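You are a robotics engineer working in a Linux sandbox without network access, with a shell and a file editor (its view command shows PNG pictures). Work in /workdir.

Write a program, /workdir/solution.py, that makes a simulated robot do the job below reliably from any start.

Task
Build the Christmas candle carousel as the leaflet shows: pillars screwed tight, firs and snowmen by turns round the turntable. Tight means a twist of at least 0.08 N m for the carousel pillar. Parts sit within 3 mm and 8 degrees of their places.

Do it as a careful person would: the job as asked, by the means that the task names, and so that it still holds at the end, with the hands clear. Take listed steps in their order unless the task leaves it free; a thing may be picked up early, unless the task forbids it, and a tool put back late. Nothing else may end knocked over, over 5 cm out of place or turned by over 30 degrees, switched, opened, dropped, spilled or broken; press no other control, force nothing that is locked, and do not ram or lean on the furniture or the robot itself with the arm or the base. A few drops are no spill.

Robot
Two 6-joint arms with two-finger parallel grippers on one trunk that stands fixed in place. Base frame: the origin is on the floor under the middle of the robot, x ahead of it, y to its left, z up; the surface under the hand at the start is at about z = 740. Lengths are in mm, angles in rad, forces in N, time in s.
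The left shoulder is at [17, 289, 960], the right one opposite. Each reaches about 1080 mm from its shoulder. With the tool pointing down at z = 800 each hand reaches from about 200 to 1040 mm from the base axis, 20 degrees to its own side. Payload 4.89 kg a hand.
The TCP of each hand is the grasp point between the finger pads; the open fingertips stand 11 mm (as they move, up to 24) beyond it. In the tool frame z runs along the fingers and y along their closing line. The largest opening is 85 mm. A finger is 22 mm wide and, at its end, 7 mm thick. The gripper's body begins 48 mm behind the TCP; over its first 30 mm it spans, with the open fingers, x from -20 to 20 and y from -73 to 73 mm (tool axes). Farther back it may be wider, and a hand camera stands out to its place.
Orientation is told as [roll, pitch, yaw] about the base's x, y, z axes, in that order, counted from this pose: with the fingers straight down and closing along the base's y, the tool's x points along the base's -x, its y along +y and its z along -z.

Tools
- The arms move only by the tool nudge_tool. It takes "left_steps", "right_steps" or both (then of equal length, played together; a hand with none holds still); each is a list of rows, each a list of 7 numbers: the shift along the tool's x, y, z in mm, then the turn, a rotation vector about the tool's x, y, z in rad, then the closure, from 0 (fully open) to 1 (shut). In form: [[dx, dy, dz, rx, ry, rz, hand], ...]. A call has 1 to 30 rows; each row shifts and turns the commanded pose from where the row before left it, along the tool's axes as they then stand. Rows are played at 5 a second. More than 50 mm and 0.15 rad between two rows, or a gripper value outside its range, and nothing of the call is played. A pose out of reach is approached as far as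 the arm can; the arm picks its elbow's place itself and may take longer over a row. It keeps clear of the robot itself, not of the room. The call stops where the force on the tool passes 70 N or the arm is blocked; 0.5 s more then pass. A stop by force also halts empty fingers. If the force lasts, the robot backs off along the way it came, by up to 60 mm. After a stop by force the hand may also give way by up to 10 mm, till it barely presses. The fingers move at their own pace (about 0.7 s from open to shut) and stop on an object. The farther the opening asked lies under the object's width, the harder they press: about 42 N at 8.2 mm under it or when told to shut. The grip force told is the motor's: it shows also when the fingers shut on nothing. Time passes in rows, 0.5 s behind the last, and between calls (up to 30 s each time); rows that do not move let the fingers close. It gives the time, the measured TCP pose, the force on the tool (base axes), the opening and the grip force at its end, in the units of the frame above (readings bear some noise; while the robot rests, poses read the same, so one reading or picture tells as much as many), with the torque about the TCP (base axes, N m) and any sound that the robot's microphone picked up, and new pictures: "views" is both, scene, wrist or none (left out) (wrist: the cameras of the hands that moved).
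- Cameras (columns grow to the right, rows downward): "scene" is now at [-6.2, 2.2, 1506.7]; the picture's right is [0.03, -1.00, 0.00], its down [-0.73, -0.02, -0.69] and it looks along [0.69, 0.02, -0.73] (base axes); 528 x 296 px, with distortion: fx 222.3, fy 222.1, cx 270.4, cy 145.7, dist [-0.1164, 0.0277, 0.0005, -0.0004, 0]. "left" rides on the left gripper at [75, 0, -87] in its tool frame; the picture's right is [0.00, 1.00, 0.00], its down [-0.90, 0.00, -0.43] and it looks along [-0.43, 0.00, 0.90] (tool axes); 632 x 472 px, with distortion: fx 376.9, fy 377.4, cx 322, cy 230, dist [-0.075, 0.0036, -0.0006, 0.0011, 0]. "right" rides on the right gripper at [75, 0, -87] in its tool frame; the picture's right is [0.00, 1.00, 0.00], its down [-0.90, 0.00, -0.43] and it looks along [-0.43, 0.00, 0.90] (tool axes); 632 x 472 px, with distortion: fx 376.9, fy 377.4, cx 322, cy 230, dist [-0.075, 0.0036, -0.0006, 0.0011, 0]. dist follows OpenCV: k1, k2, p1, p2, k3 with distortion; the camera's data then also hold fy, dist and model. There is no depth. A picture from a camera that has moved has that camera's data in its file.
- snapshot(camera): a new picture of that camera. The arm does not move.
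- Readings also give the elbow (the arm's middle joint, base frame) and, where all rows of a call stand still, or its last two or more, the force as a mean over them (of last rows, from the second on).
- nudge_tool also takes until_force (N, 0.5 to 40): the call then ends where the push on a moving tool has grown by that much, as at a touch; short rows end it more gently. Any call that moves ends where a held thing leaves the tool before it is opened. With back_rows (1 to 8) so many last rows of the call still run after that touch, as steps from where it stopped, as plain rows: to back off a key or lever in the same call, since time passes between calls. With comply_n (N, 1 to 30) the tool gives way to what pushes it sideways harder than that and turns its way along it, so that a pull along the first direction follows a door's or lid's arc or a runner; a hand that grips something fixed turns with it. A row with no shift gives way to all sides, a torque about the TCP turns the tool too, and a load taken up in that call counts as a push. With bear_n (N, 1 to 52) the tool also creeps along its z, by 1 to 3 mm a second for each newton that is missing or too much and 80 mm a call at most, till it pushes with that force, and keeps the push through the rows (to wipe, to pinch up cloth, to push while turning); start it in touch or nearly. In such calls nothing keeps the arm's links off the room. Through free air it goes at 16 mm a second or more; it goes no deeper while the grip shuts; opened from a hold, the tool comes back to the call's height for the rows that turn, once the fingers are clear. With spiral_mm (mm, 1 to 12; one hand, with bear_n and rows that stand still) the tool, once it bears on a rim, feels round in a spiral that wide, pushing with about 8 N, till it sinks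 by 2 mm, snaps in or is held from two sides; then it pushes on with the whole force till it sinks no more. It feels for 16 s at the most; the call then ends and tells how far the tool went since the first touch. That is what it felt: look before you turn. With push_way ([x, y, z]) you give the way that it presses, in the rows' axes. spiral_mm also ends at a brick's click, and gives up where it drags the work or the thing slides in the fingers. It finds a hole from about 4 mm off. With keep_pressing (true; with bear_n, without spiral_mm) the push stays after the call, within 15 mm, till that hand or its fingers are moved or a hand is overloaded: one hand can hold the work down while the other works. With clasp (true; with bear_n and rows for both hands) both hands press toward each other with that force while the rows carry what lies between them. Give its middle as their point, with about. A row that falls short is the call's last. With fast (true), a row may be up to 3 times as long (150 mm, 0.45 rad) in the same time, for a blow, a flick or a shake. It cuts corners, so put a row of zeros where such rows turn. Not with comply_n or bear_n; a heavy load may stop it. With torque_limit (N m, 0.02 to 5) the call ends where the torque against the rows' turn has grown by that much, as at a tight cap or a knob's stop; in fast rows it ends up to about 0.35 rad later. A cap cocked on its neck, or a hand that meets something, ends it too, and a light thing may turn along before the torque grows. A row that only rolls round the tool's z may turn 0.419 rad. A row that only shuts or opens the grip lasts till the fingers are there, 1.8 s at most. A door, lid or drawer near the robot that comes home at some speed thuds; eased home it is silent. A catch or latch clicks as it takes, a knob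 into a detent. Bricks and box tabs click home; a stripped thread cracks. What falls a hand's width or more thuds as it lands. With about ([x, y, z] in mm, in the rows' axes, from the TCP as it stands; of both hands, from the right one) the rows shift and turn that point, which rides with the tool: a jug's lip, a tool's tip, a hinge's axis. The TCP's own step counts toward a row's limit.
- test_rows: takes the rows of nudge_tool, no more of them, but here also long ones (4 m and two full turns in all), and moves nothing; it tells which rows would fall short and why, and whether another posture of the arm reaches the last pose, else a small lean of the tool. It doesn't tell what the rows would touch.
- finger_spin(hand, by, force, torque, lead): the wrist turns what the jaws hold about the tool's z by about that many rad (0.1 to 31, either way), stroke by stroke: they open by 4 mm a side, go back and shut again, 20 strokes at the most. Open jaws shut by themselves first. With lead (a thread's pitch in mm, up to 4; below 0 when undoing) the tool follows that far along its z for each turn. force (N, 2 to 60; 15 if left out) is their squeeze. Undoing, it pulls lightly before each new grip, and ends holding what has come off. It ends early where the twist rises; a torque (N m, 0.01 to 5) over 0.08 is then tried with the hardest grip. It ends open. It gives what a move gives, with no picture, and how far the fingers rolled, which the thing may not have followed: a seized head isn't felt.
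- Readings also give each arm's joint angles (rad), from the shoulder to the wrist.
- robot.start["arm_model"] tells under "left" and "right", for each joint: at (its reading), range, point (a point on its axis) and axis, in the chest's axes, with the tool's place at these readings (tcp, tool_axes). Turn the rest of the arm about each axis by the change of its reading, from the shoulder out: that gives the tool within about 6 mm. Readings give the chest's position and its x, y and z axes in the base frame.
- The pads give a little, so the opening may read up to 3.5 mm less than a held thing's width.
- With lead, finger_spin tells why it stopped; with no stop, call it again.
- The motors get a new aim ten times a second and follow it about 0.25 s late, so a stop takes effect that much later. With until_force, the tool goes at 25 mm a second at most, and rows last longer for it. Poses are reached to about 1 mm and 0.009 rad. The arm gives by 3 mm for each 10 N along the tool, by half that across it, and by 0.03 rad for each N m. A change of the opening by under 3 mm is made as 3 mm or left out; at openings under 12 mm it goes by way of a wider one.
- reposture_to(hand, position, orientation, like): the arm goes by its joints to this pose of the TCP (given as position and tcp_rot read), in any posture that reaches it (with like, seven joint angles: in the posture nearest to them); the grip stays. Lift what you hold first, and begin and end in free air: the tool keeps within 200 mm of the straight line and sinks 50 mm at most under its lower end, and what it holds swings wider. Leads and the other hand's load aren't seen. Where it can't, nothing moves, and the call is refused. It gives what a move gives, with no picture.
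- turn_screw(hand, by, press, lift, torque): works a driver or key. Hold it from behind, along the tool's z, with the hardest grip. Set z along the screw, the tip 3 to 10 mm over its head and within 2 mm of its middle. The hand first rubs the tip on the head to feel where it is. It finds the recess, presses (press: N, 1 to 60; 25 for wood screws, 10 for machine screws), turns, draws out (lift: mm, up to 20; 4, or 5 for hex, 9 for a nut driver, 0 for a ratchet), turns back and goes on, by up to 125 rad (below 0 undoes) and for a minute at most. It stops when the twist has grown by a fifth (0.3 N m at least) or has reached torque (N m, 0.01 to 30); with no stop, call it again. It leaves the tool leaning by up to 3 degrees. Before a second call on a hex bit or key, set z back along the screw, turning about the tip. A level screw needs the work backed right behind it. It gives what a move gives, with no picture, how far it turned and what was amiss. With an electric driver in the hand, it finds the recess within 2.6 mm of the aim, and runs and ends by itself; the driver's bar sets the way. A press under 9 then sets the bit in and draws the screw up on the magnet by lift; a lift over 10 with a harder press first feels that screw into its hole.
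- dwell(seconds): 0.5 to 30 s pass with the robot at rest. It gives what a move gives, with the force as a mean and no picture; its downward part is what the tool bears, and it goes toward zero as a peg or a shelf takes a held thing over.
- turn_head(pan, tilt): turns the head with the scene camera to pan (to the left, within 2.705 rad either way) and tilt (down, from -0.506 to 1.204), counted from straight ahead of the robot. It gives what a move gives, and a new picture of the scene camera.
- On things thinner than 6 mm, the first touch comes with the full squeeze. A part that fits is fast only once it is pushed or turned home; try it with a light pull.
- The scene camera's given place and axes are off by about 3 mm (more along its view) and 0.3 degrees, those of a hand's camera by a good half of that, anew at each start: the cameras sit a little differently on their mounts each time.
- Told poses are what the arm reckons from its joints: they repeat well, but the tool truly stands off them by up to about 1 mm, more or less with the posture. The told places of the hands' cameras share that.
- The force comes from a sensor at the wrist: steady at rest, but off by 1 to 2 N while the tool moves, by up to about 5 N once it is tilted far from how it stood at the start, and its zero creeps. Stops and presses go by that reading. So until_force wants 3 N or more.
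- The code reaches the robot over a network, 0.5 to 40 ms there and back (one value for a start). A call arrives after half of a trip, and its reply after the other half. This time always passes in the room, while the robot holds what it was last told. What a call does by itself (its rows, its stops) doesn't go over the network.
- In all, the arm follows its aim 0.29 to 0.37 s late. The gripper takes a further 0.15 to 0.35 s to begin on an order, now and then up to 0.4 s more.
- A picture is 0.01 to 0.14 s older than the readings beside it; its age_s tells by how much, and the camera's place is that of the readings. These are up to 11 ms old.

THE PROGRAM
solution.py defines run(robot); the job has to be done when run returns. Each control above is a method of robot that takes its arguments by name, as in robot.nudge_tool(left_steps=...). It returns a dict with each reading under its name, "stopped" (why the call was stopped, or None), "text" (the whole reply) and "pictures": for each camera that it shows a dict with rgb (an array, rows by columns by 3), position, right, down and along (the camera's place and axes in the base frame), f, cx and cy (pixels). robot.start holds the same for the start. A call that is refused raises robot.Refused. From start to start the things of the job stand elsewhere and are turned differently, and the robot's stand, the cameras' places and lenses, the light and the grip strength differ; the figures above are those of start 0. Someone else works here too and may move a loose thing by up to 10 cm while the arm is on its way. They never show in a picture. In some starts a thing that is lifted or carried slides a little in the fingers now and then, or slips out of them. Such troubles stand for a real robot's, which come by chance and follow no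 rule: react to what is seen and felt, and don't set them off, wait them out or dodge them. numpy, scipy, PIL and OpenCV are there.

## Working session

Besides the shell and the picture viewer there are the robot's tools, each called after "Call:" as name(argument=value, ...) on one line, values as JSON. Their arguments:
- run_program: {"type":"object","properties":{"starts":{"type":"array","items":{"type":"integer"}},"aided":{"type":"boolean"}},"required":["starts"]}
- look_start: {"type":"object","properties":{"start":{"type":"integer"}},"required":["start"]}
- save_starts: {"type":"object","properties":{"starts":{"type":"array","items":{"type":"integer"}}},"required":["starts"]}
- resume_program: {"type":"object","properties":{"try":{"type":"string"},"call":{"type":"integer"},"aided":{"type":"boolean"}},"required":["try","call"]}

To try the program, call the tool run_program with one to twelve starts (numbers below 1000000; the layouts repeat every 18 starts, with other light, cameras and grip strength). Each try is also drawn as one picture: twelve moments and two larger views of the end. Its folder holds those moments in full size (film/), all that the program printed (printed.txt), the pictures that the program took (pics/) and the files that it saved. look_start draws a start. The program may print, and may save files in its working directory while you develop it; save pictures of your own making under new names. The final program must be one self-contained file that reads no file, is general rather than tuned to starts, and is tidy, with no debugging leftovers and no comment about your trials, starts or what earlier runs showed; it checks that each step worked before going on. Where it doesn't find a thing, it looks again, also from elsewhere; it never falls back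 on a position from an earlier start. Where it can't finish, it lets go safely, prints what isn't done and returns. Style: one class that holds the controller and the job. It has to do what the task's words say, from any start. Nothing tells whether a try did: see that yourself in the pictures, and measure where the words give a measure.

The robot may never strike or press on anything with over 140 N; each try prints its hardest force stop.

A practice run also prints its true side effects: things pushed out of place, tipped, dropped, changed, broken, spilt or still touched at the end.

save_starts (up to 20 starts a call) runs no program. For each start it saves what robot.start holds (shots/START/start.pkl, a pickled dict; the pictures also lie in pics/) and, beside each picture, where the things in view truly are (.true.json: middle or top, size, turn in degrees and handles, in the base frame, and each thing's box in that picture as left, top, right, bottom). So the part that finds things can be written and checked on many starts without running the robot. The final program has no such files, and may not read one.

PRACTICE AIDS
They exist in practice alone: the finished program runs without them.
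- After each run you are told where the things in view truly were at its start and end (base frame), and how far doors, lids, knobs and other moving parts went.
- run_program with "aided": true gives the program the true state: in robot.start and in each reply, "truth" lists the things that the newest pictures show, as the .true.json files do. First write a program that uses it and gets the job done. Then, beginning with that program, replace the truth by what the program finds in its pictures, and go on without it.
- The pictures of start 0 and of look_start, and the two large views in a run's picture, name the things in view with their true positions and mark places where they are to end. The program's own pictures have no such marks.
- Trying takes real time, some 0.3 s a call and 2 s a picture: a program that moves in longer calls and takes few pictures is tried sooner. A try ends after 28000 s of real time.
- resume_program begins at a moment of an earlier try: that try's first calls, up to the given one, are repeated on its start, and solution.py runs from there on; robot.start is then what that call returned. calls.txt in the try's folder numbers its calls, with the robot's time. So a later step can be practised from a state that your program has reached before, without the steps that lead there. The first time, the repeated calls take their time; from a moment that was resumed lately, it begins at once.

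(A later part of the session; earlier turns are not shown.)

View /workdir/dev/o.png

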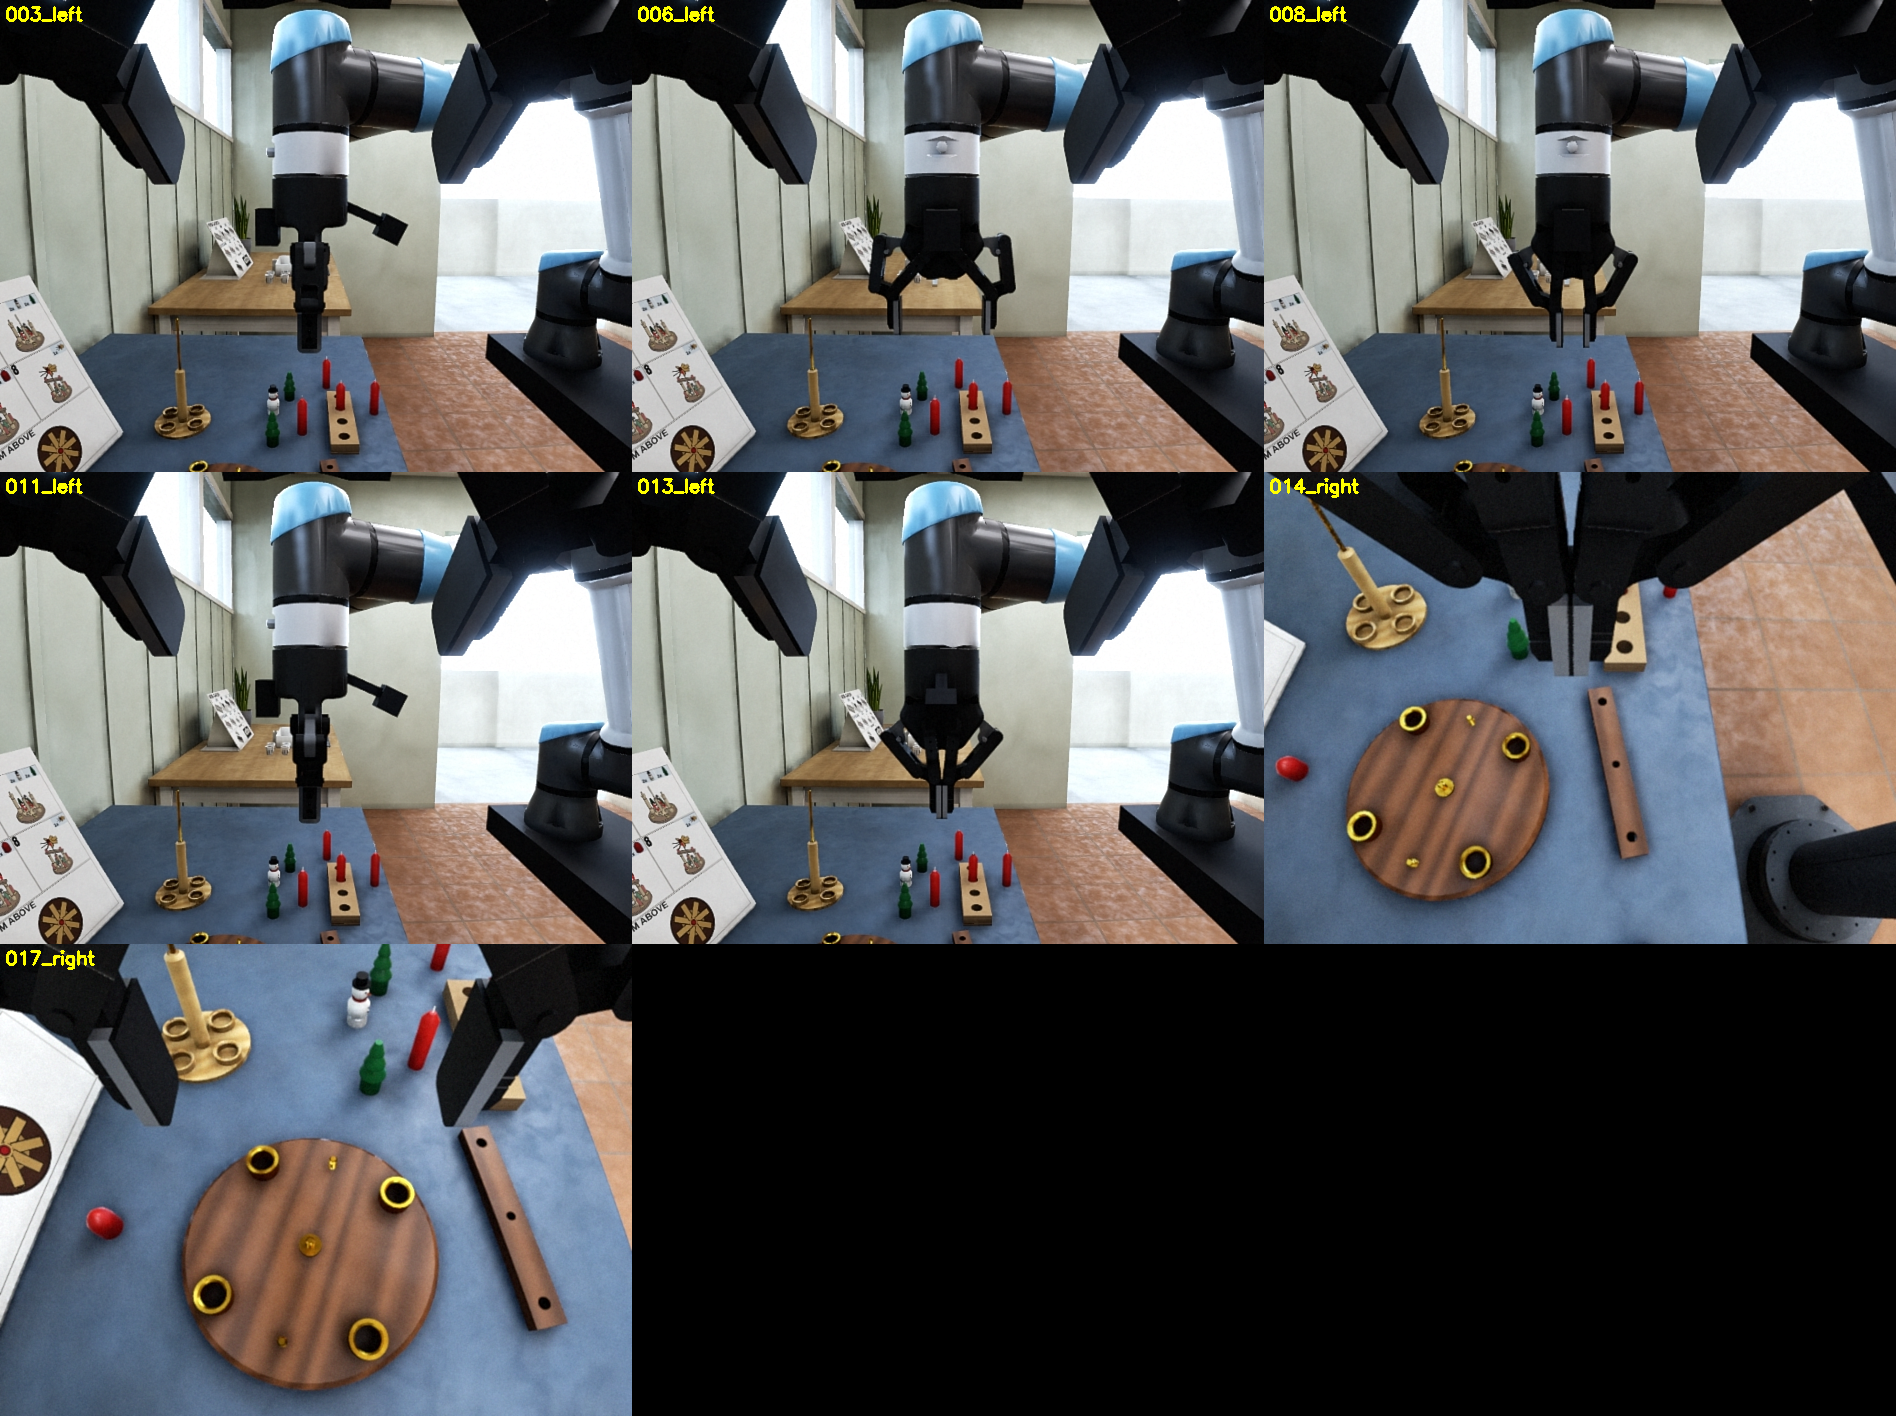

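```bash
cd /workdir; cat > dev/vis0.py <<'E'
import json, numpy as np, cv2
from scipy.spatial.transform import Rotation as Rot
class Cam:
    def __init__(s,d,rgb=None):
        s.p=np.array(d['position'],float); R=np.array([d['right'],d['down'],d['along']],float).T
        u,_,vt=np.linalg.svd(R); s.R=u@vt
        s.f=np.array([d['f'],d['fy']]); s.c=np.array([d['cx'],d['cy']]); s.k=np.array(d['dist'],float)
        s.rgb=d.get('rgb',rgb)
    def fix(s,e):
        s.p=s.p+s.R@np.array(e[:3]); s.R=s.R@Rot.from_rotvec(e[3:]).as_matrix(); return s
    def proj(s,P):
        q=(np.asarray(P,float)-s.p)@s.R; x=q[...,0]/q[...,2]; y=q[...,1]/q[...,2]
        k1,k2,p1,p2,k3=s.k; r=x*x+y*y; m=1+r*(k1+r*(k2+r*k3))
        return np.stack([x*m+2*p1*x*y+p2*(r+2*x*x),y*m+p1*(r+2*y*y)+2*p2*x*y],-1)*s.f+s.c
    def ray(s,uv):
        d=(np.asarray(uv,float)-s.c)/s.f; x,y=d[...,0].copy(),d[...,1].copy(); k1,k2,p1,p2,k3=s.k
        for _ in range(10):
            r=x*x+y*y; m=1+r*(k1+r*(k2+r*k3))
            x,y=(d[...,0]-2*p1*x*y-p2*(r+2*x*x))/m,(d[...,1]-p1*(r+2*y*y)-2*p2*x*y)/m
        return np.stack([x,y,np.ones_like(x)],-1)@s.R.T
    def plane(s,uv,z):
        r=s.ray(uv); return s.p+r*((z-s.p[2])/r[...,2])[...,None]
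def load(f):
    f=f.replace('.png','')
    return Cam(json.load(open(f+'.json')),cv2.imread(f+'.png')[...,::-1].copy())
def rect(cam,o,a,b,ra,rb,k=4,grid=10,gamma=1):
    A=np.arange(ra[0],ra[1],1/k); B=np.arange(rb[1],rb[0],-1/k)
    P=np.array(o)+A[None,:,None]*np.array(a)+B[:,None,None]*np.array(b)
    uv=cam.proj(P).astype(np.float32)
    im=cv2.remap(cam.rgb,uv[...,0],uv[...,1],cv2.INTER_CUBIC)[...,::-1].copy()
    im=(255*(im/255)**gamma).astype(np.uint8)
    ov=im.copy()
    if grid:
        for v in range(int(np.ceil(ra[0]/grid))*grid,int(ra[1]),grid):
            x=int(round((v-ra[0])*k)); cv2.line(ov,(x,0),(x,len(B)),(0,255,255),1)
            if v%(2*grid)==0: cv2.putText(im,str(v),(x-8,10),0,.38,(0,0,255),1);cv2.putText(ov,str(v),(x-8,10),0,.38,(0,0,255),1)
        for v in range(int(np.ceil(rb[0]/grid))*grid,int(rb[1]),grid):
            y=int(round((rb[1]-v)*k)); cv2.line(ov,(0,y),(len(A),y),(0,255,255),1)
            if v%(2*grid)==0: cv2.putText(im,str(v),(0,y+4),0,.38,(0,0,255),1);cv2.putText(ov,str(v),(0,y+4),0,.38,(0,0,255),1)
    return cv2.addWeighted(im,.7,ov,.3,0)
E
cd dev; python3 - <<'E'
from vis0 import *
d='../runs/004_start0/pics/'
ims=[rect(load(d+f),[600,-60,1000],[-1,0,0],[0,0,1],r,(-35,200),k=3,gamma=.5) for f,r in (('011_left',(-70,110)),('006_left',(-80,80)),('008_left',(-80,80)))]
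cv2.imwrite('o.png',np.hstack(ims))
E
```

```text
(no output)
```

View /workdir/dev/o.png

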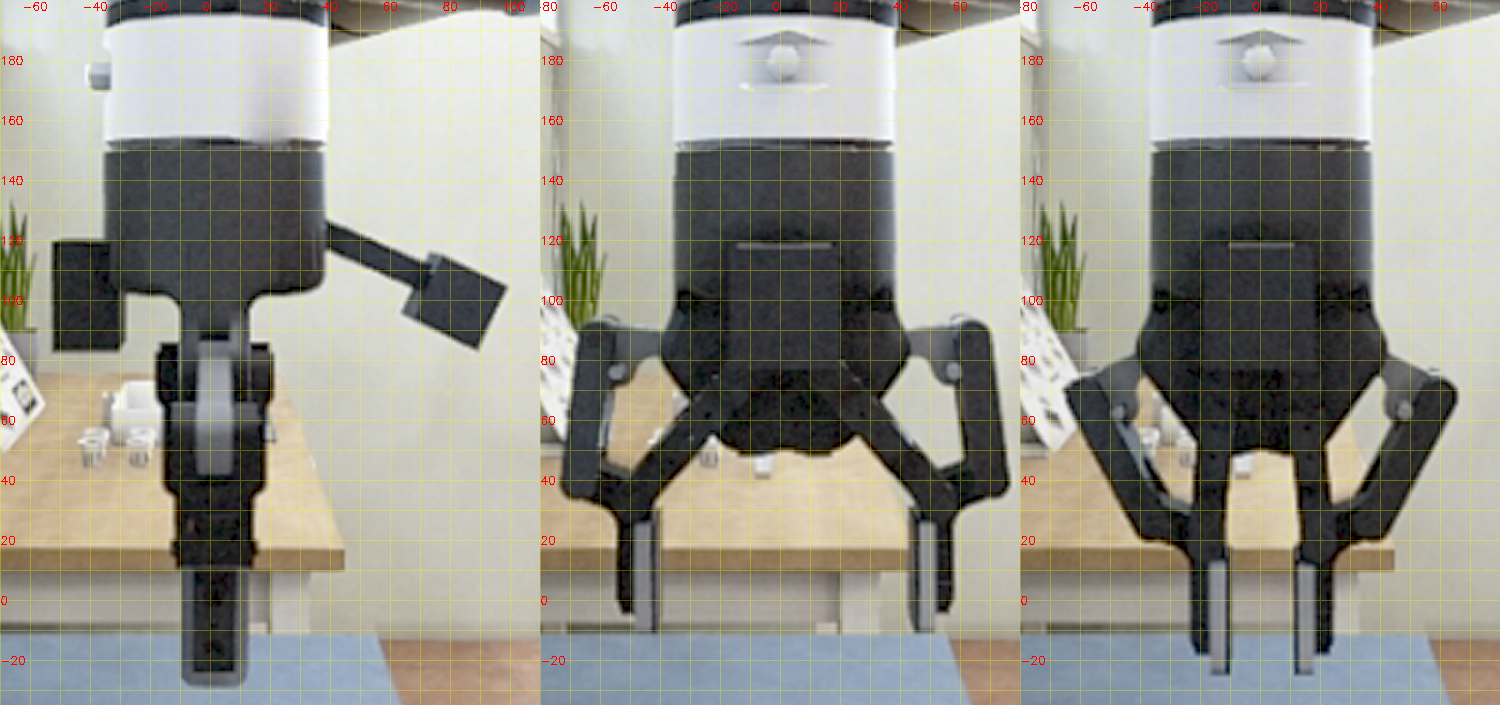

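```bash
cd /workdir
cd dev; cat > ba0.py <<'E'
from vis0 import *
from scipy.optimize import least_squares
from scipy import ndimage as ndi
d='../runs/004_start0/pics/'
fs=[d+f'{i:03d}_right' for i in (17,18,19,21,22,23,25,26,28)]+['../runs/002_start0/pics/011_right','../runs/002_start0/pics/012_right']
def edges(cam,P,N,reach,sign):
    # P points, N outward 3d normals ; yellow-ness edge
    uv=cam.proj(P); n=cam.proj(P+N*.1)-uv
    t=np.roll(uv,-1,0)-np.roll(uv,1,0); m=np.stack([t[:,1],-t[:,0]],1); m*=np.sign((m*n).sum(1))[:,None]; m/=np.linalg.norm(m,axis=1)[:,None]
    s=np.arange(-reach,reach+.01,.25); Q=uv[:,None]+s[None,:,None]*m[:,None]
    im=cam.rgb.astype(np.float32); g=im[...,1]-im[...,2]
    v=ndi.map_coordinates(g,[Q[...,1],Q[...,0]],order=1); dv=-sign*ndi.gaussian_filter1d(v,3,axis=1,order=1)
    k=dv[:,1:-1].argmax(1)+1; i=np.arange(len(k)); a,b,c=dv[i,k-1],dv[i,k],dv[i,k+1]
    off=s[k]+.25*.5*(a-c)/(a-2*b+c-1e-9)
    return uv+off[:,None]*m,m,b>2
an=np.linspace(0,2*np.pi,40,endpoint=False); C=np.stack([np.cos(an),np.sin(an),0*an],1)
def model(x):
    cx,cy,yaw,rc,ro,zt,da=x[6:13]
    return [np.array([cx+rc*np.cos(yaw+a),cy+rc*np.sin(yaw+a),zt])+ro*C for a in (np.pi/4+da,3*np.pi/4-da,5*np.pi/4+da,7*np.pi/4-da)]
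x=np.array([0,0,0,0,0,0,713,-68,np.radians(-105),75,11.5,771,0])
for it,reach in enumerate((8,6,4,3,2,2)):
    obs=[]
    for f in fs:
        cam=load(f).fix(x[:6]); obs.append([edges(cam,P,C,reach,1) for P in model(x)])
    cams=[load(f) for f in fs]
    import copy
    def res(x):
        r=[]
        for c0,o in zip(cams,obs):
            cam=copy.copy(c0).fix(x[:6])
            for P,(q,m,ok) in zip(model(x),o): r.append(((cam.proj(P)-q)*m).sum(1)[ok])
        return np.concatenate(r)
    so=least_squares(res,x,loss='cauchy',f_scale=.7,x_scale=[1,1,1,.003,.003,.003,1,1,.01,1,1,1,.01]); x=so.x
    print(np.round(x,4),np.median(abs(so.fun)),len(so.fun))
for c0,o,f in zip(cams,obs,fs):
    def r1(t):
        cam=copy.copy(c0).fix(x[:6]); cam.p=cam.p+t
        return np.concatenate([((cam.proj(P)-q)*m).sum(1)[ok] for P,(q,m,ok) in zip(model(x),o)])
    s=least_squares(r1,np.zeros(3),loss='cauchy',f_scale=.5); print(f[-9:],np.round(s.x,2),np.median(abs(s.fun)).round(2))
np.save('eR0.npy',x[:6])
cam=load(fs[-1]).fix(x[:6]); cy,sy=np.cos(x[8]),np.sin(x[8])
ims=[rect(cam,[x[6],x[7],z],[cy,sy,0],[-sy,cy,0],(-100,100),(-100,100),k=4) for z in (x[11],756)]
cv2.imwrite('o.png',np.hstack(ims))
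E
python3 ba0.py
```

```text
[-5.035000e-01 -8.116000e-01  9.371000e-01 -1.000000e-04  1.000000e-03
 -2.400000e-03  7.126007e+02 -6.903740e+01 -1.837200e+00  7.209370e+01
  1.197110e+01  7.705590e+02  0.000000e+00] 0.32209481335739387 1728
[-5.043000e-01 -8.109000e-01  8.705000e-01 -2.000000e-04  1.000000e-03
 -3.100000e-03  7.126155e+02 -6.906990e+01 -1.836600e+00  7.206490e+01
  1.217700e+01  7.706089e+02  1.000000e-04] 0.20154539186266457 1737
[-5.017000e-01 -8.111000e-01  8.714000e-01 -2.000000e-04  1.000000e-03
 -3.100000e-03  7.126155e+02 -6.906950e+01 -1.836600e+00  7.206510e+01
  1.217680e+01  7.706085e+02  1.000000e-04] 0.20053072372376518 1735
[-5.026000e-01 -8.108000e-01  8.714000e-01 -2.000000e-04  1.000000e-03
 -3.100000e-03  7.126161e+02 -6.906980e+01 -1.836600e+00  7.206480e+01
  1.217750e+01  7.706089e+02  1.000000e-04] 0.1995281412129743 1727
[-5.032000e-01 -8.055000e-01  8.753000e-01 -1.000000e-04  1.000000e-03
 -3.100000e-03  7.126166e+02 -6.906920e+01 -1.836600e+00  7.206120e+01
  1.217930e+01  7.706092e+02  1.000000e-04] 0.17274185349021004 1718
[-5.035000e-01 -8.049000e-01  8.757000e-01 -1.000000e-04  1.000000e-03
 -3.100000e-03  7.126166e+02 -6.906920e+01 -1.836600e+00  7.206070e+01
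  1.217950e+01  7.706093e+02  1.000000e-04] 0.17281917637056968 1718
017_right [ 0.02 -0.11 -0.22] 0.13
018_right [ 0.02 -0.03 -0.22] 0.18
019_right [-0.07  0.08  0.18] 0.22
021_right [ 0.03  0.01 -0.12] 0.16
022_right [ 0.12  0.   -0.22] 0.12
023_right [-0.02 -0.01  0.4 ] 0.15
025_right [ 0.02  0.05 -0.08] 0.16
026_right [-0.01  0.01 -0.02] 0.17
028_right [-0.1   0.04  0.13] 0.16
011_right [ 0.05 -0.17  0.1 ] 0.14
012_right [-0.04  0.05  0.05] 0.14
```

View /workdir/dev/o.png

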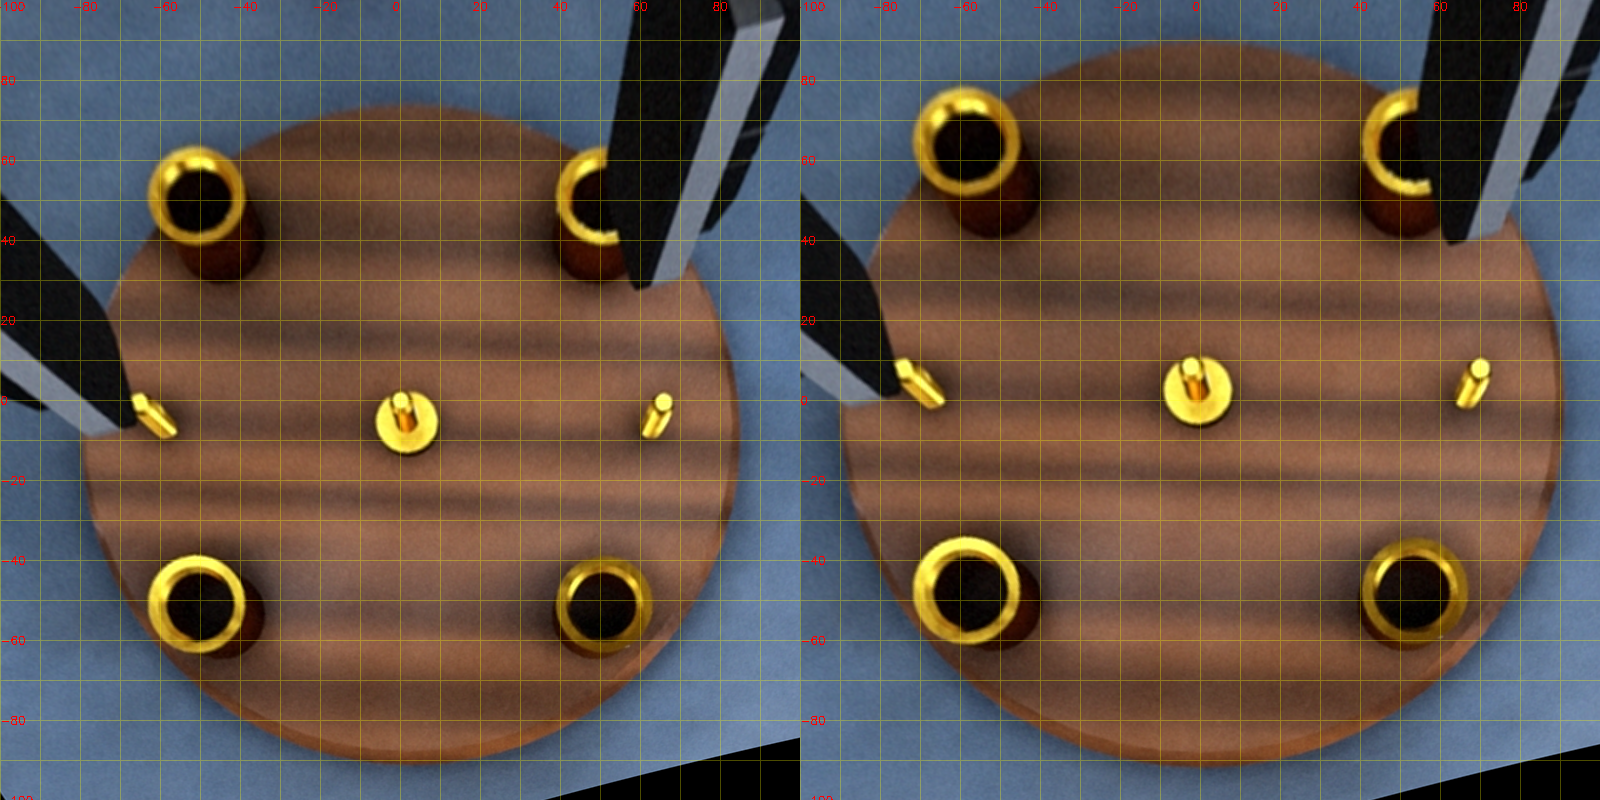

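```bash
cd /workdir/dev; cat > side.py <<'E'
from vis0 import *
eR=np.load('eR0.npy')
def side(f,xy,w,h,k,e=None,grid=5):
    cam=load(f)
    if e is not None: cam.fix(e)
    v=np.array([*xy,0])-cam.p; v[2]=0; v/=np.linalg.norm(v)
    print(f, 'elev',np.degrees(np.arctan2(cam.p[2]-740-h/2,np.linalg.norm(np.array(xy)-cam.p[:2]))))
    return rect(cam,[*xy,740],[v[1],-v[0],0],[0,0,1],(-w,w),(-12,h),k=k,grid=grid,gamma=.8)
a='../runs/002_start0/pics/'; b='../runs/004_start0/pics/'
ims=[side(b+'037_left',(540,68),16,68,10),side(b+'032_right',(658,-225),16,68,10,eR),side(b+'032_right',(612,-253),14,68,10,eR),side(a+'010_right',(870,-87),15,68,10,eR),side(b+'041_left',(647,215),22,68,10)]
cv2.imwrite('o.png',np.hstack(ims))
ims=[side(a+'025_left',(819,122),20,200,4.5,grid=10),side(b+'041_left',(819,122),20,200,4.5,grid=10),side(a+'018_right',(820,-277),50,200,4.5,eR,grid=10),side(a+'017_right',(820,-277),50,200,4.5,eR,grid=10)]
cv2.imwrite('o2.png',np.hstack(ims))
E
python3 side.py
```

```text
../runs/004_start0/pics/037_left elev 9.48233737054724
../runs/004_start0/pics/032_right elev 38.8745564264557
../runs/004_start0/pics/032_right elev 50.93271629086617
../runs/002_start0/pics/010_right elev 36.03789624497914
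../runs/004_start0/pics/041_left elev 7.773978369803767
../runs/002_start0/pics/025_left elev 16.67928806305191
../runs/004_start0/pics/041_left elev -5.663719527006475
../runs/002_start0/pics/018_right elev 17.96267443610612
../runs/002_start0/pics/017_right elev 26.987492492770393
```

View /workdir/dev/o.png

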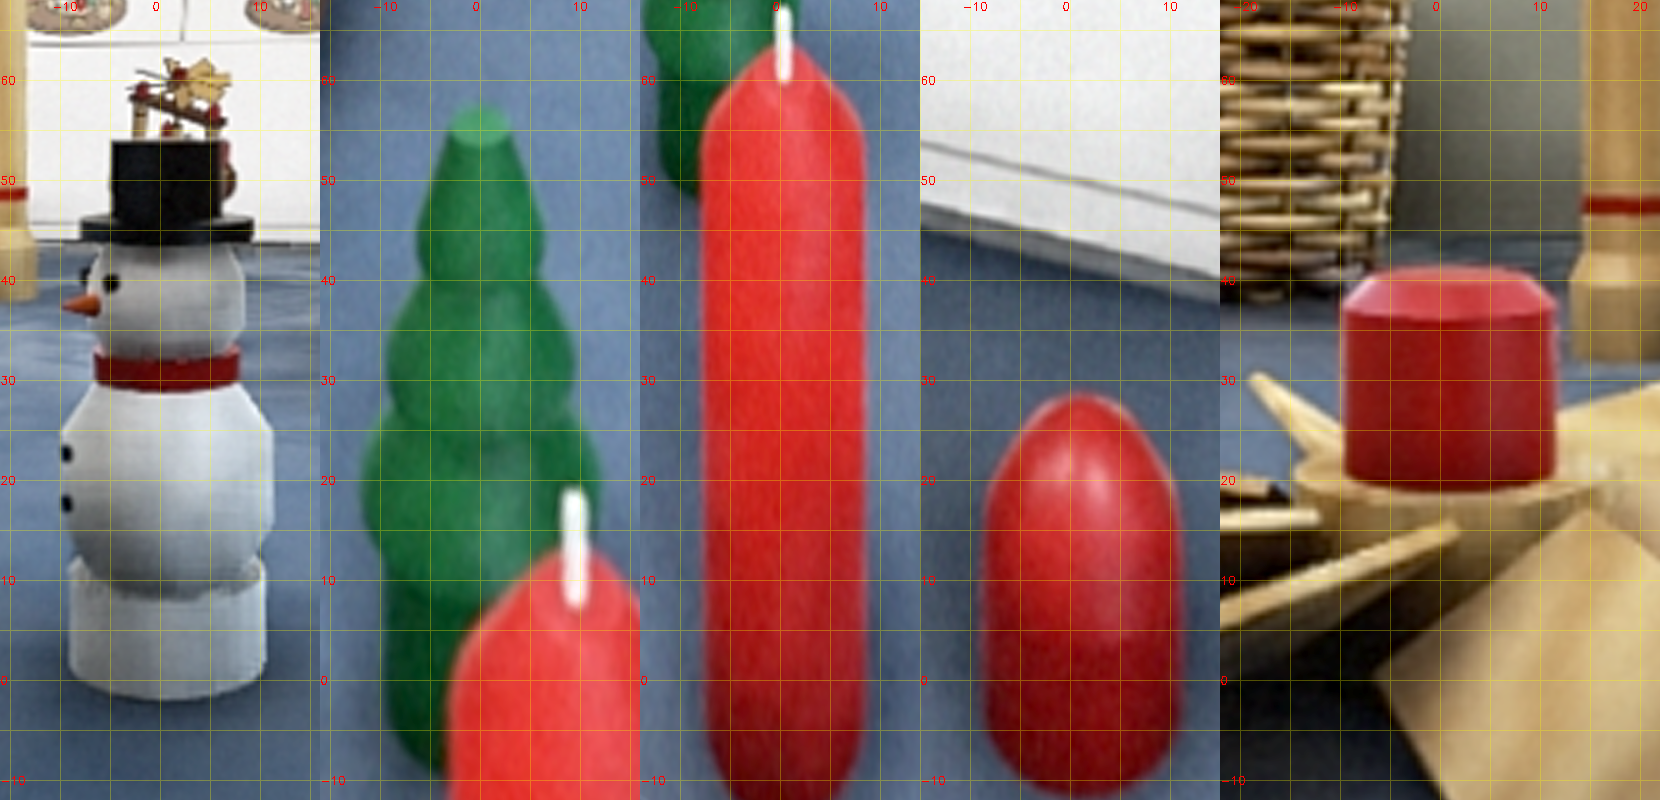

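View /workdir/dev/o2.png

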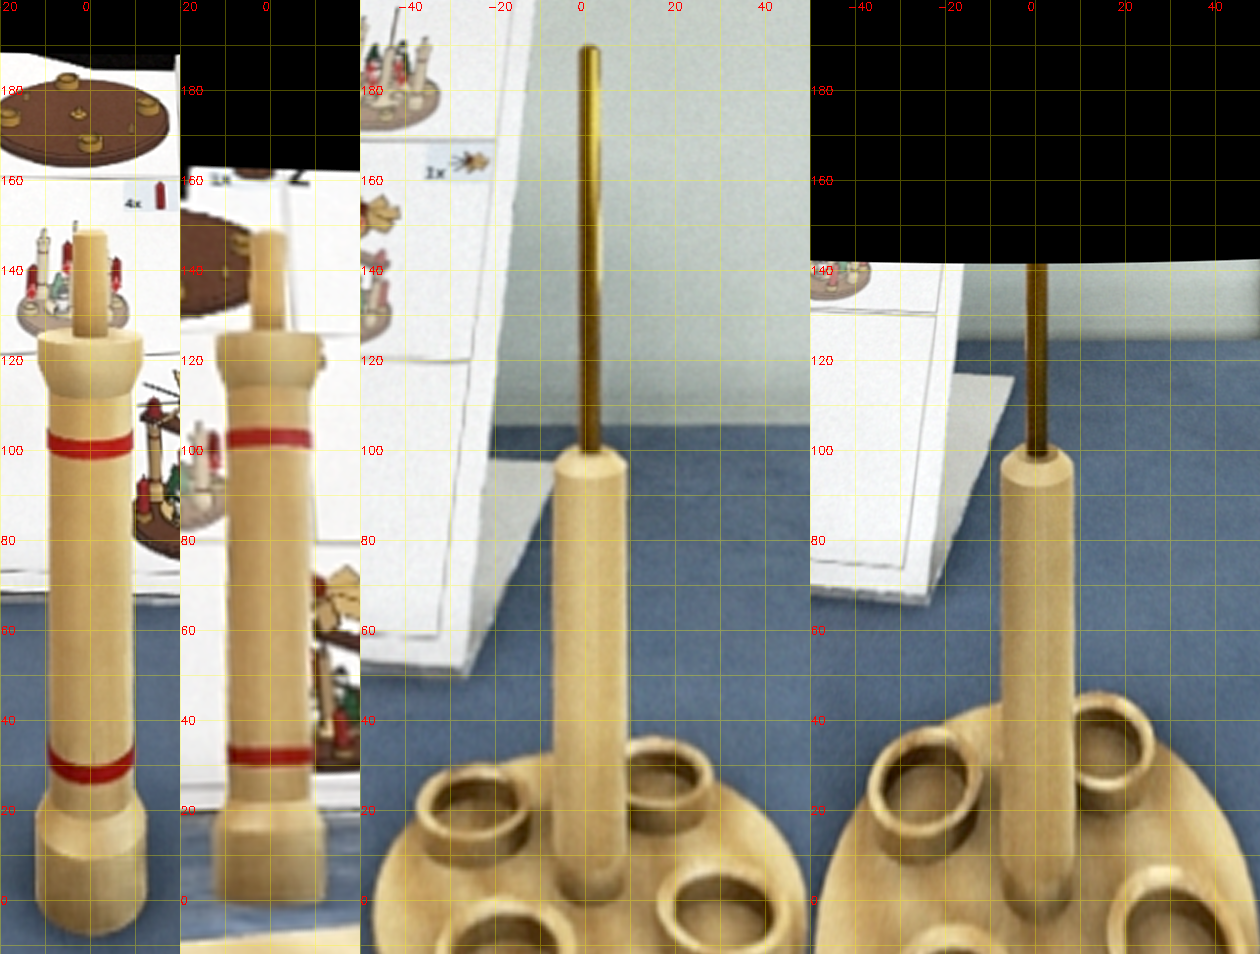

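```bash
cd /workdir
cd dev; cat > col.py <<'E'
from vis0 import *
import pickle
H={'finial':(0,25,6),'short candle':(20,52,5),'wooden fir':(5,35,6),'wooden snowman':(14,26,5),'carousel pillar':(40,95,5),'carousel bridge':(11,12,7),'carousel base':(17,18,45),'carousel turntable':(5,6,40)}
COL={'finial':(255,0,255),'short candle':(0,0,255),'wooden fir':(0,255,0),'wooden snowman':(255,255,255),'carousel pillar':(0,200,255),'carousel bridge':(0,70,140),'carousel base':(60,100,160),'carousel turntable':(120,255,255),'table':(255,120,0)}
rng=np.random.default_rng(0); cv=np.zeros((800,1600,3),np.uint8)
for s in range(18):
    d=pickle.load(open(f'../shots/{s}/start.pkl','rb'))
    for h in ('left','right','scene'):
        cam=Cam(d['pictures'][h]); T=json.load(open(f'../shots/{s}/pics/000_{h}.true.json'))['things']
        im=cv2.GaussianBlur(cam.rgb.astype(np.float32),(0,0),.8)
        m=(im[...,2]>im[...,0]*1.25)&(im[...,2]>50)&(im[...,2]>im[...,1]*1.05)&(im[...,0]<150); med=np.median(im[m],0)
        if h=='left' or s<3: print(s,h,med.round(),end=' | ')
        if h=='scene': continue
        im=im/med*np.array([85,110,145])
        def put(px,n):
            L=np.log(px+8); u=L[:,0]-L[:,1]; v=L[:,2]-L[:,1]; l=px.mean(1)
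            for a,b,c in zip(u,v,l):
                cv2.circle(cv,(int(300+a*200),int(400-b*300)),1,COL[n],-1)
                cv2.circle(cv,(int(1250+(b-a)*200),int(780-c*3)),1,COL[n],-1)
        put(im[m][rng.integers(0,m.sum(),150)],'table')
        for t in T:
            if t['name'] in H and 'box' in t:
                a,b,r=H[t['name']]; n=25; an=rng.uniform(0,6.28,n); rr=r*np.sqrt(rng.uniform(0,1,n))
                P=np.stack([t['centre'][0]+rr*np.cos(an),t['centre'][1]+rr*np.sin(an),740+rng.uniform(a,b,n)],1)
                uv=cam.proj(P).round().astype(int)
                if (uv[:,0]<0).any() or (uv[:,0]>631).any() or (uv[:,1]<0).any() or (uv[:,1]>280).any(): continue
                put(im[uv[:,1],uv[:,0]],t['name'])
for a in np.arange(-1,2.5,.5): cv2.line(cv,(int(300+a*200),0),(int(300+a*200),800),(70,70,70)); cv2.putText(cv,str(a),(int(300+a*200),12),0,.4,(255,255,255))
for a in np.arange(-1,1.1,.25): cv2.line(cv,(0,int(400-a*300)),(800,int(400-a*300)),(70,70,70)); cv2.putText(cv,str(a),(0,int(400-a*300)),0,.4,(255,255,255))
for a in np.arange(-2,1.5,.5): cv2.line(cv,(int(1250+a*200),0),(int(1250+a*200),800),(70,70,70)); cv2.putText(cv,str(a),(int(1250+a*200),12),0,.4,(255,255,255))
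for a in range(0,260,50): cv2.line(cv,(800,780-a*3),(1600,780-a*3),(70,70,70)); cv2.putText(cv,str(a),(800,780-a*3),0,.4,(255,255,255))
cv2.imwrite('o.png',cv)
E
python3 col.py
```

```text
0 left [ 95. 119. 150.] | 0 right [ 96. 120. 151.] | 0 scene [ 98. 120. 148.] | 1 left [ 90. 118. 159.] | 1 right [ 98. 124. 161.] | 1 scene [ 88. 118. 161.] | 2 left [ 77. 102. 139.] | 2 right [ 87. 106. 137.] | 2 scene [101. 128. 171.] | 3 left [102. 130. 169.] | 4 left [117. 146. 186.] | 5 left [ 99. 127. 167.] | 6 left [ 79. 106. 140.] | 7 left [ 85. 109. 142.] | 8 left [ 91. 116. 145.] | 9 left [ 88. 107. 134.] | 10 left [ 97. 121. 156.] | 11 left [100. 123. 155.] | 12 left [ 98. 128. 172.] | 13 left [ 90. 116. 156.] | 14 left [ 85. 105. 138.] | 15 left [106. 134. 175.] | 16 left [ 99. 123. 159.] | 17 left [ 88. 119. 160.] | 
```

View /workdir/dev/o.png

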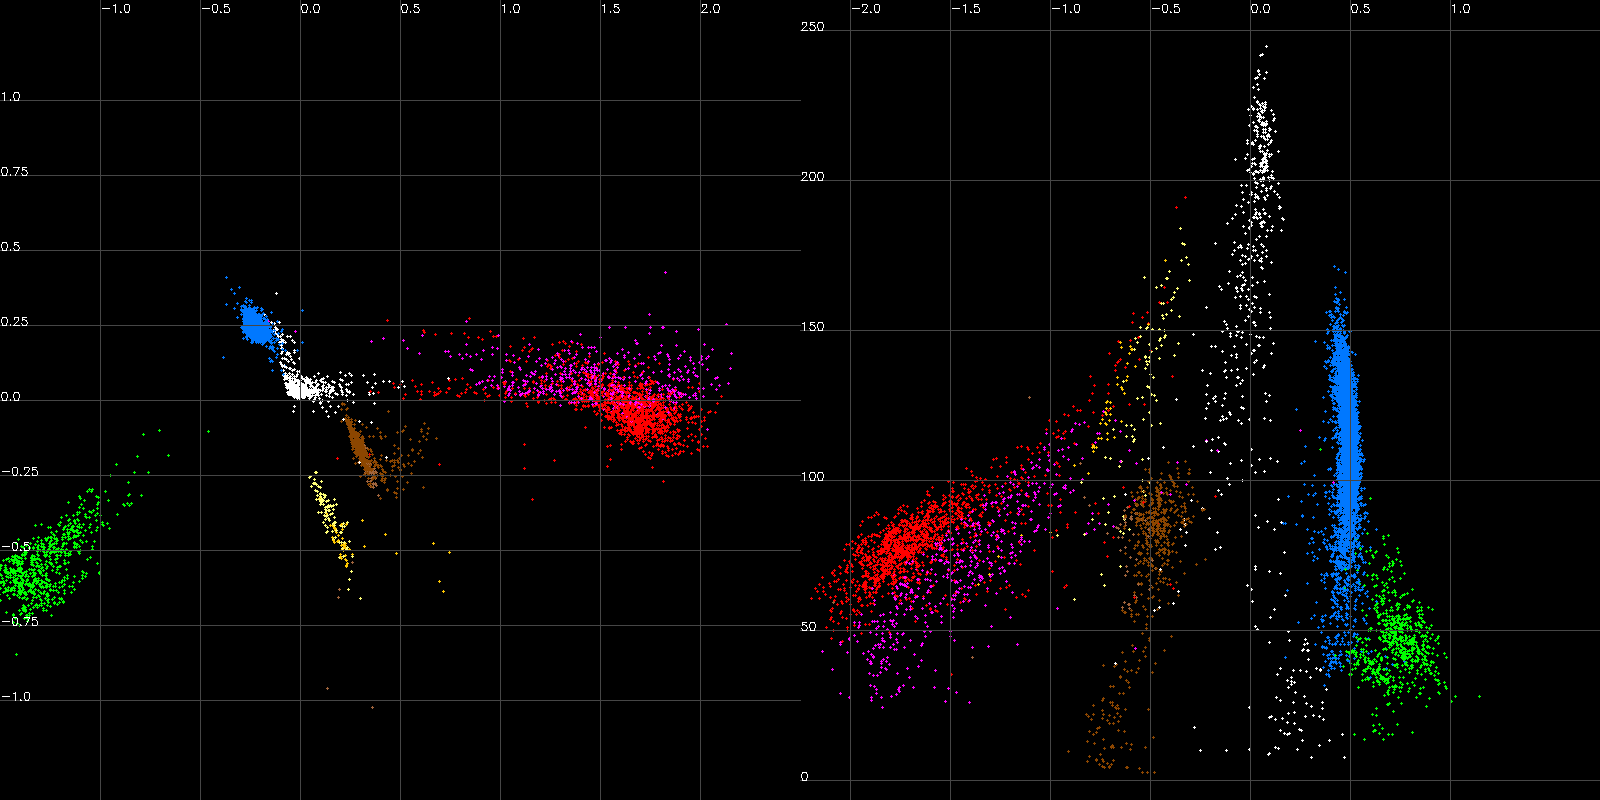

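```bash
cd /workdir
cat > dev/geo.py <<'E'
import numpy as np
import cv2
from types import SimpleNamespace as Bag
from scipy import ndimage, optimize
from scipy.spatial.transform import Rotation

UP = np.array([0.0, 0.0, 1.0])
DOWNWARD = np.diag([-1.0, 1.0, -1.0])


def unit(v):
    return v / (np.linalg.norm(v, axis=-1, keepdims=True) + 1e-12)


def turn(vector):
    return Rotation.from_rotvec(vector).as_matrix()


def turn_of(matrix):
    return Rotation.from_matrix(matrix).as_rotvec()


def heading(angle):
    return np.stack([np.cos(angle), np.sin(angle), np.zeros_like(angle, dtype=float)], -1)


def wrap(angle, period=2 * np.pi):
    return (angle + period / 2) % period - period / 2


def hand_axes(yaw, tilt=0.0):
    return turn(UP * yaw) @ turn([0, -tilt, 0]) @ DOWNWARD


def project(view, points):
    q = (points - view.p) @ view.R
    depth = np.maximum(q[..., 2], 1e-3)
    x, y = np.clip(q[..., 0] / depth, -1.6, 1.6), np.clip(q[..., 1] / depth, -1.2, 1.2)
    k1, k2, p1, p2, k3 = view.dist
    r = x * x + y * y
    m = 1 + r * (k1 + r * (k2 + r * k3))
    return np.stack([x * m + 2 * p1 * x * y + p2 * (r + 2 * x * x),
                     y * m + p1 * (r + 2 * y * y) + 2 * p2 * x * y], -1) * view.f + view.c


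def sample(image, uv):
    flat = uv.reshape(-1, 2).astype(np.float32)
    n = len(flat)
    flat = np.vstack([flat, np.zeros((-n % 256 + 256, 2), np.float32)]).reshape(-1, 256, 2)
    out = cv2.remap(image, flat, None, cv2.INTER_LINEAR)
    return out.reshape(-1, *image.shape[2:])[:n].reshape(*uv.shape[:-1], *image.shape[2:])


def make_view(pic, error):
    u, _, vt = np.linalg.svd(np.array([pic['right'], pic['down'], pic['along']], float).T)
    view = Bag(told_p=np.array(pic['position'], float), told_R=u @ vt, dist=np.array(pic['dist'], float),
               f=np.array([pic['f'], pic['fy']]), c=np.array([pic['cx'], pic['cy']]), rgb=pic['rgb'].astype(np.float32))
    return remount(view, error)


def remount(view, error):
    view.p = view.told_p + view.told_R @ error[:3]
    view.R = view.told_R @ turn(error[3:])
    return view
E
cat > dev/x0.py <<'E'
AN=np.linspace(0,2*np.pi,40,endpoint=False); CC=heading(AN)
def rim_edges(v,P,reach):
    uv=project(v,P); n=project(v,P+CC*.1)-uv
    t=np.roll(uv,-1,0)-np.roll(uv,1,0); m=np.stack([t[:,1],-t[:,0]],1); m*=np.sign((m*n).sum(1))[:,None]; m=unit(m)
    s=np.arange(-reach,reach+.01,.25); Q=uv[:,None]+s[None,:,None]*m[:,None]
    g=np.ascontiguousarray(v.rgb[...,1]-v.rgb[...,2])
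    dv=-ndimage.gaussian_filter1d(sample(g,Q),3,axis=1,order=1)
    k=dv[:,1:-1].argmax(1)+1; i=np.arange(len(k)); a,b,c=dv[i,k-1],dv[i,k],dv[i,k+1]
    off=s[k]+.25*np.clip(.5*(a-c)/(a-2*b+c-1e-9),-1,1)
    return uv+off[:,None]*m,m,b>2
def rims(b): return [np.array([b[0],b[1],b[3]])+72*heading(b[2]+np.pi/4+k*np.pi/2)+12.15*CC for k in range(4)]
def ba(views,b,e,free):
    x=np.r_[b,e]
    for reach in (8,5,3,2):
        obs=[[rim_edges(remount(v,x[4:]),P,reach) for P in rims(x)] for v in views]
        def res(y):
            y=np.r_[y,x[len(y):]]
            return np.concatenate([((project(remount(v,y[4:]),P)-q)*m).sum(1)[ok] for v,o in zip(views,obs) for P,(q,m,ok) in zip(rims(y),o)])
        n=10 if free else 4
        so=optimize.least_squares(res,x[:n],loss='cauchy',f_scale=.7,x_scale=[1,1,.01,1,1,1,1,.003,.003,.003][:n]); x[:n]=so.x
    print('BA',np.round(x,4),np.median(abs(so.fun)).round(2),len(so.fun))
    return x[:4],x[4:]
class X:
    def __init__(s,robot):
        s.r=robot; s.last=robot.start; s.g={'left':0,'right':0}; s.e={'left':np.zeros(6),'right':np.zeros(6)}
    def pose(s,h):
        return np.array(s.last[h+'_position'],float), Rotation.from_euler('xyz',s.last[h+'_tcp_rot']).as_matrix()@DOWNWARD
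    def call(s,name,h,tag='',**k):
        o=s.last=getattr(s.r,name)(**k)
        L=o['text'].split('\n'); extra=[l for l in L if not l.startswith(('t:','left_','right_','chest','head','left joints','right joints'))]
        if tag is not None: print(f"{tag or name} t{o['t']} {h[0]} {o[h+'_position']} {o[h+'_tcp_rot']} F{o[h+'_force']} T{o[h+'_ft_torque']} w{o[h+'_width']} g{o[h+'_grip_force']}",extra or '')
        return o
    def rows(s,h,p,R,step=45,astep=.14,start=None):
        p0,Ra=start or s.pose(h)
        rv=turn_of(Ra.T@R)
        n=int(max(1,np.ceil(np.linalg.norm(p-p0)/step),np.ceil(np.linalg.norm(rv)/astep)))
        return [[float(v) for v in (*((Ra@turn(rv*i/n)).T@(p-p0)/n),*(rv/n),s.g[h])] for i in range(n)]
    def n(s,h,rows,tag='',**k):
        for i in range(0,len(rows),30): o=s.call('nudge_tool',h,tag,**{h+'_steps':rows[i:i+30]},**k)
        return o
    def go(s,h,p,R=None,step=45,tag=None,**k):
        if R is None: R=s.pose(h)[1]
        return s.n(h,s.rows(h,np.array(p,float),R,step)+[[0]*6+[s.g[h]]],tag,**k)
    def fine(s,h,p,R,tag='fine'):
        s.go(h,p,R)
        for i in range(3):
            if np.linalg.norm(s.pose(h)[0]-p)<.4: break
            s.go(h,p,R,tag=None)
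        print(tag,'err',np.round(s.pose(h)[0]-p,2))
    def by(s,h,d,step=45,tag='by',**k):
        p,R=s.pose(h); return s.n(h,s.rows(h,p+d,R,step),tag,**k)
    def grip(s,h,w,tag='grip'):
        s.g[h]=float(np.clip((85.3-w)/85.8,0,1)); return s.n(h,[[0]*6+[s.g[h]]],tag)
    def look(s,h): return make_view(s.r.snapshot(camera=h)['pictures'][h],s.e[h])
    def truth(s,name=None):
        T=s.last['truth']; return [t for t in T if name in t['name']]
    def show(s,*names):
        T=s.r.snapshot(camera='scene').get('truth',[])
        for t in T:
            if any(n in t['name'] for n in names): print('   ',t['name'],t['centre'],t['yaw'],t['tilt'],t['foot_top_z'])
    def calib(s,h,b):
        vs=[]
        for yaw,z,tilt in ((-1.3,930,0),(1.3,930,0),(0,870,.5)):
            s.go(h,[b[0],b[1],z],hand_axes(yaw,tilt)); vs.append(s.look(h))
        b,s.e[h]=ba(vs,b,s.e[h],True); return b
E
cat > dev/e3.py <<'E'
def run(robot):
    c=X(robot); L='left'; V=hand_axes(0)
    b=c.calib(L,np.array([713,-68,np.radians(-105),771.]))
    off=np.r_[b[:2]-[713,-68],0]
    c.go(L,[713,-68,1000],V); c.go(L,[819,122,960],V); c.grip(L,45)
    c.go(L,np.array([819,122,900])+off,V); c.look(L)
    c.fine(L,np.array([819,122,866])+off,V); c.grip(L,0); c.look(L)
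    c.go(L,[819,122,1050],V); c.go(L,[650,50,1050],V); c.look(L)
    c.go(L,[650,50,1050],hand_axes(-1.57,1.2))
    c.go('right',[680,-200,1040],hand_axes(1.57,.95)); c.look('right')
    c.go('right',[680,-330,1040],V)
    c.go(L,[650,50,1050],V)
    stud=np.r_[b[:2],0]-66*heading(b[2]); print('stud',stud)
    c.go(L,stud+UP*1000,V)
    c.fine(L,stud+UP*(126+776),V); c.look(L)
    c.show('pillar','base')
    c.by(L,-UP*25,step=1,until_force=4)
    c.call('dwell',L,seconds=.5); c.look(L)
    c.show('pillar','base')
E
cat dev/geo.py dev/x0.py dev/e3.py > solution.py
```

```text
(no output)
```

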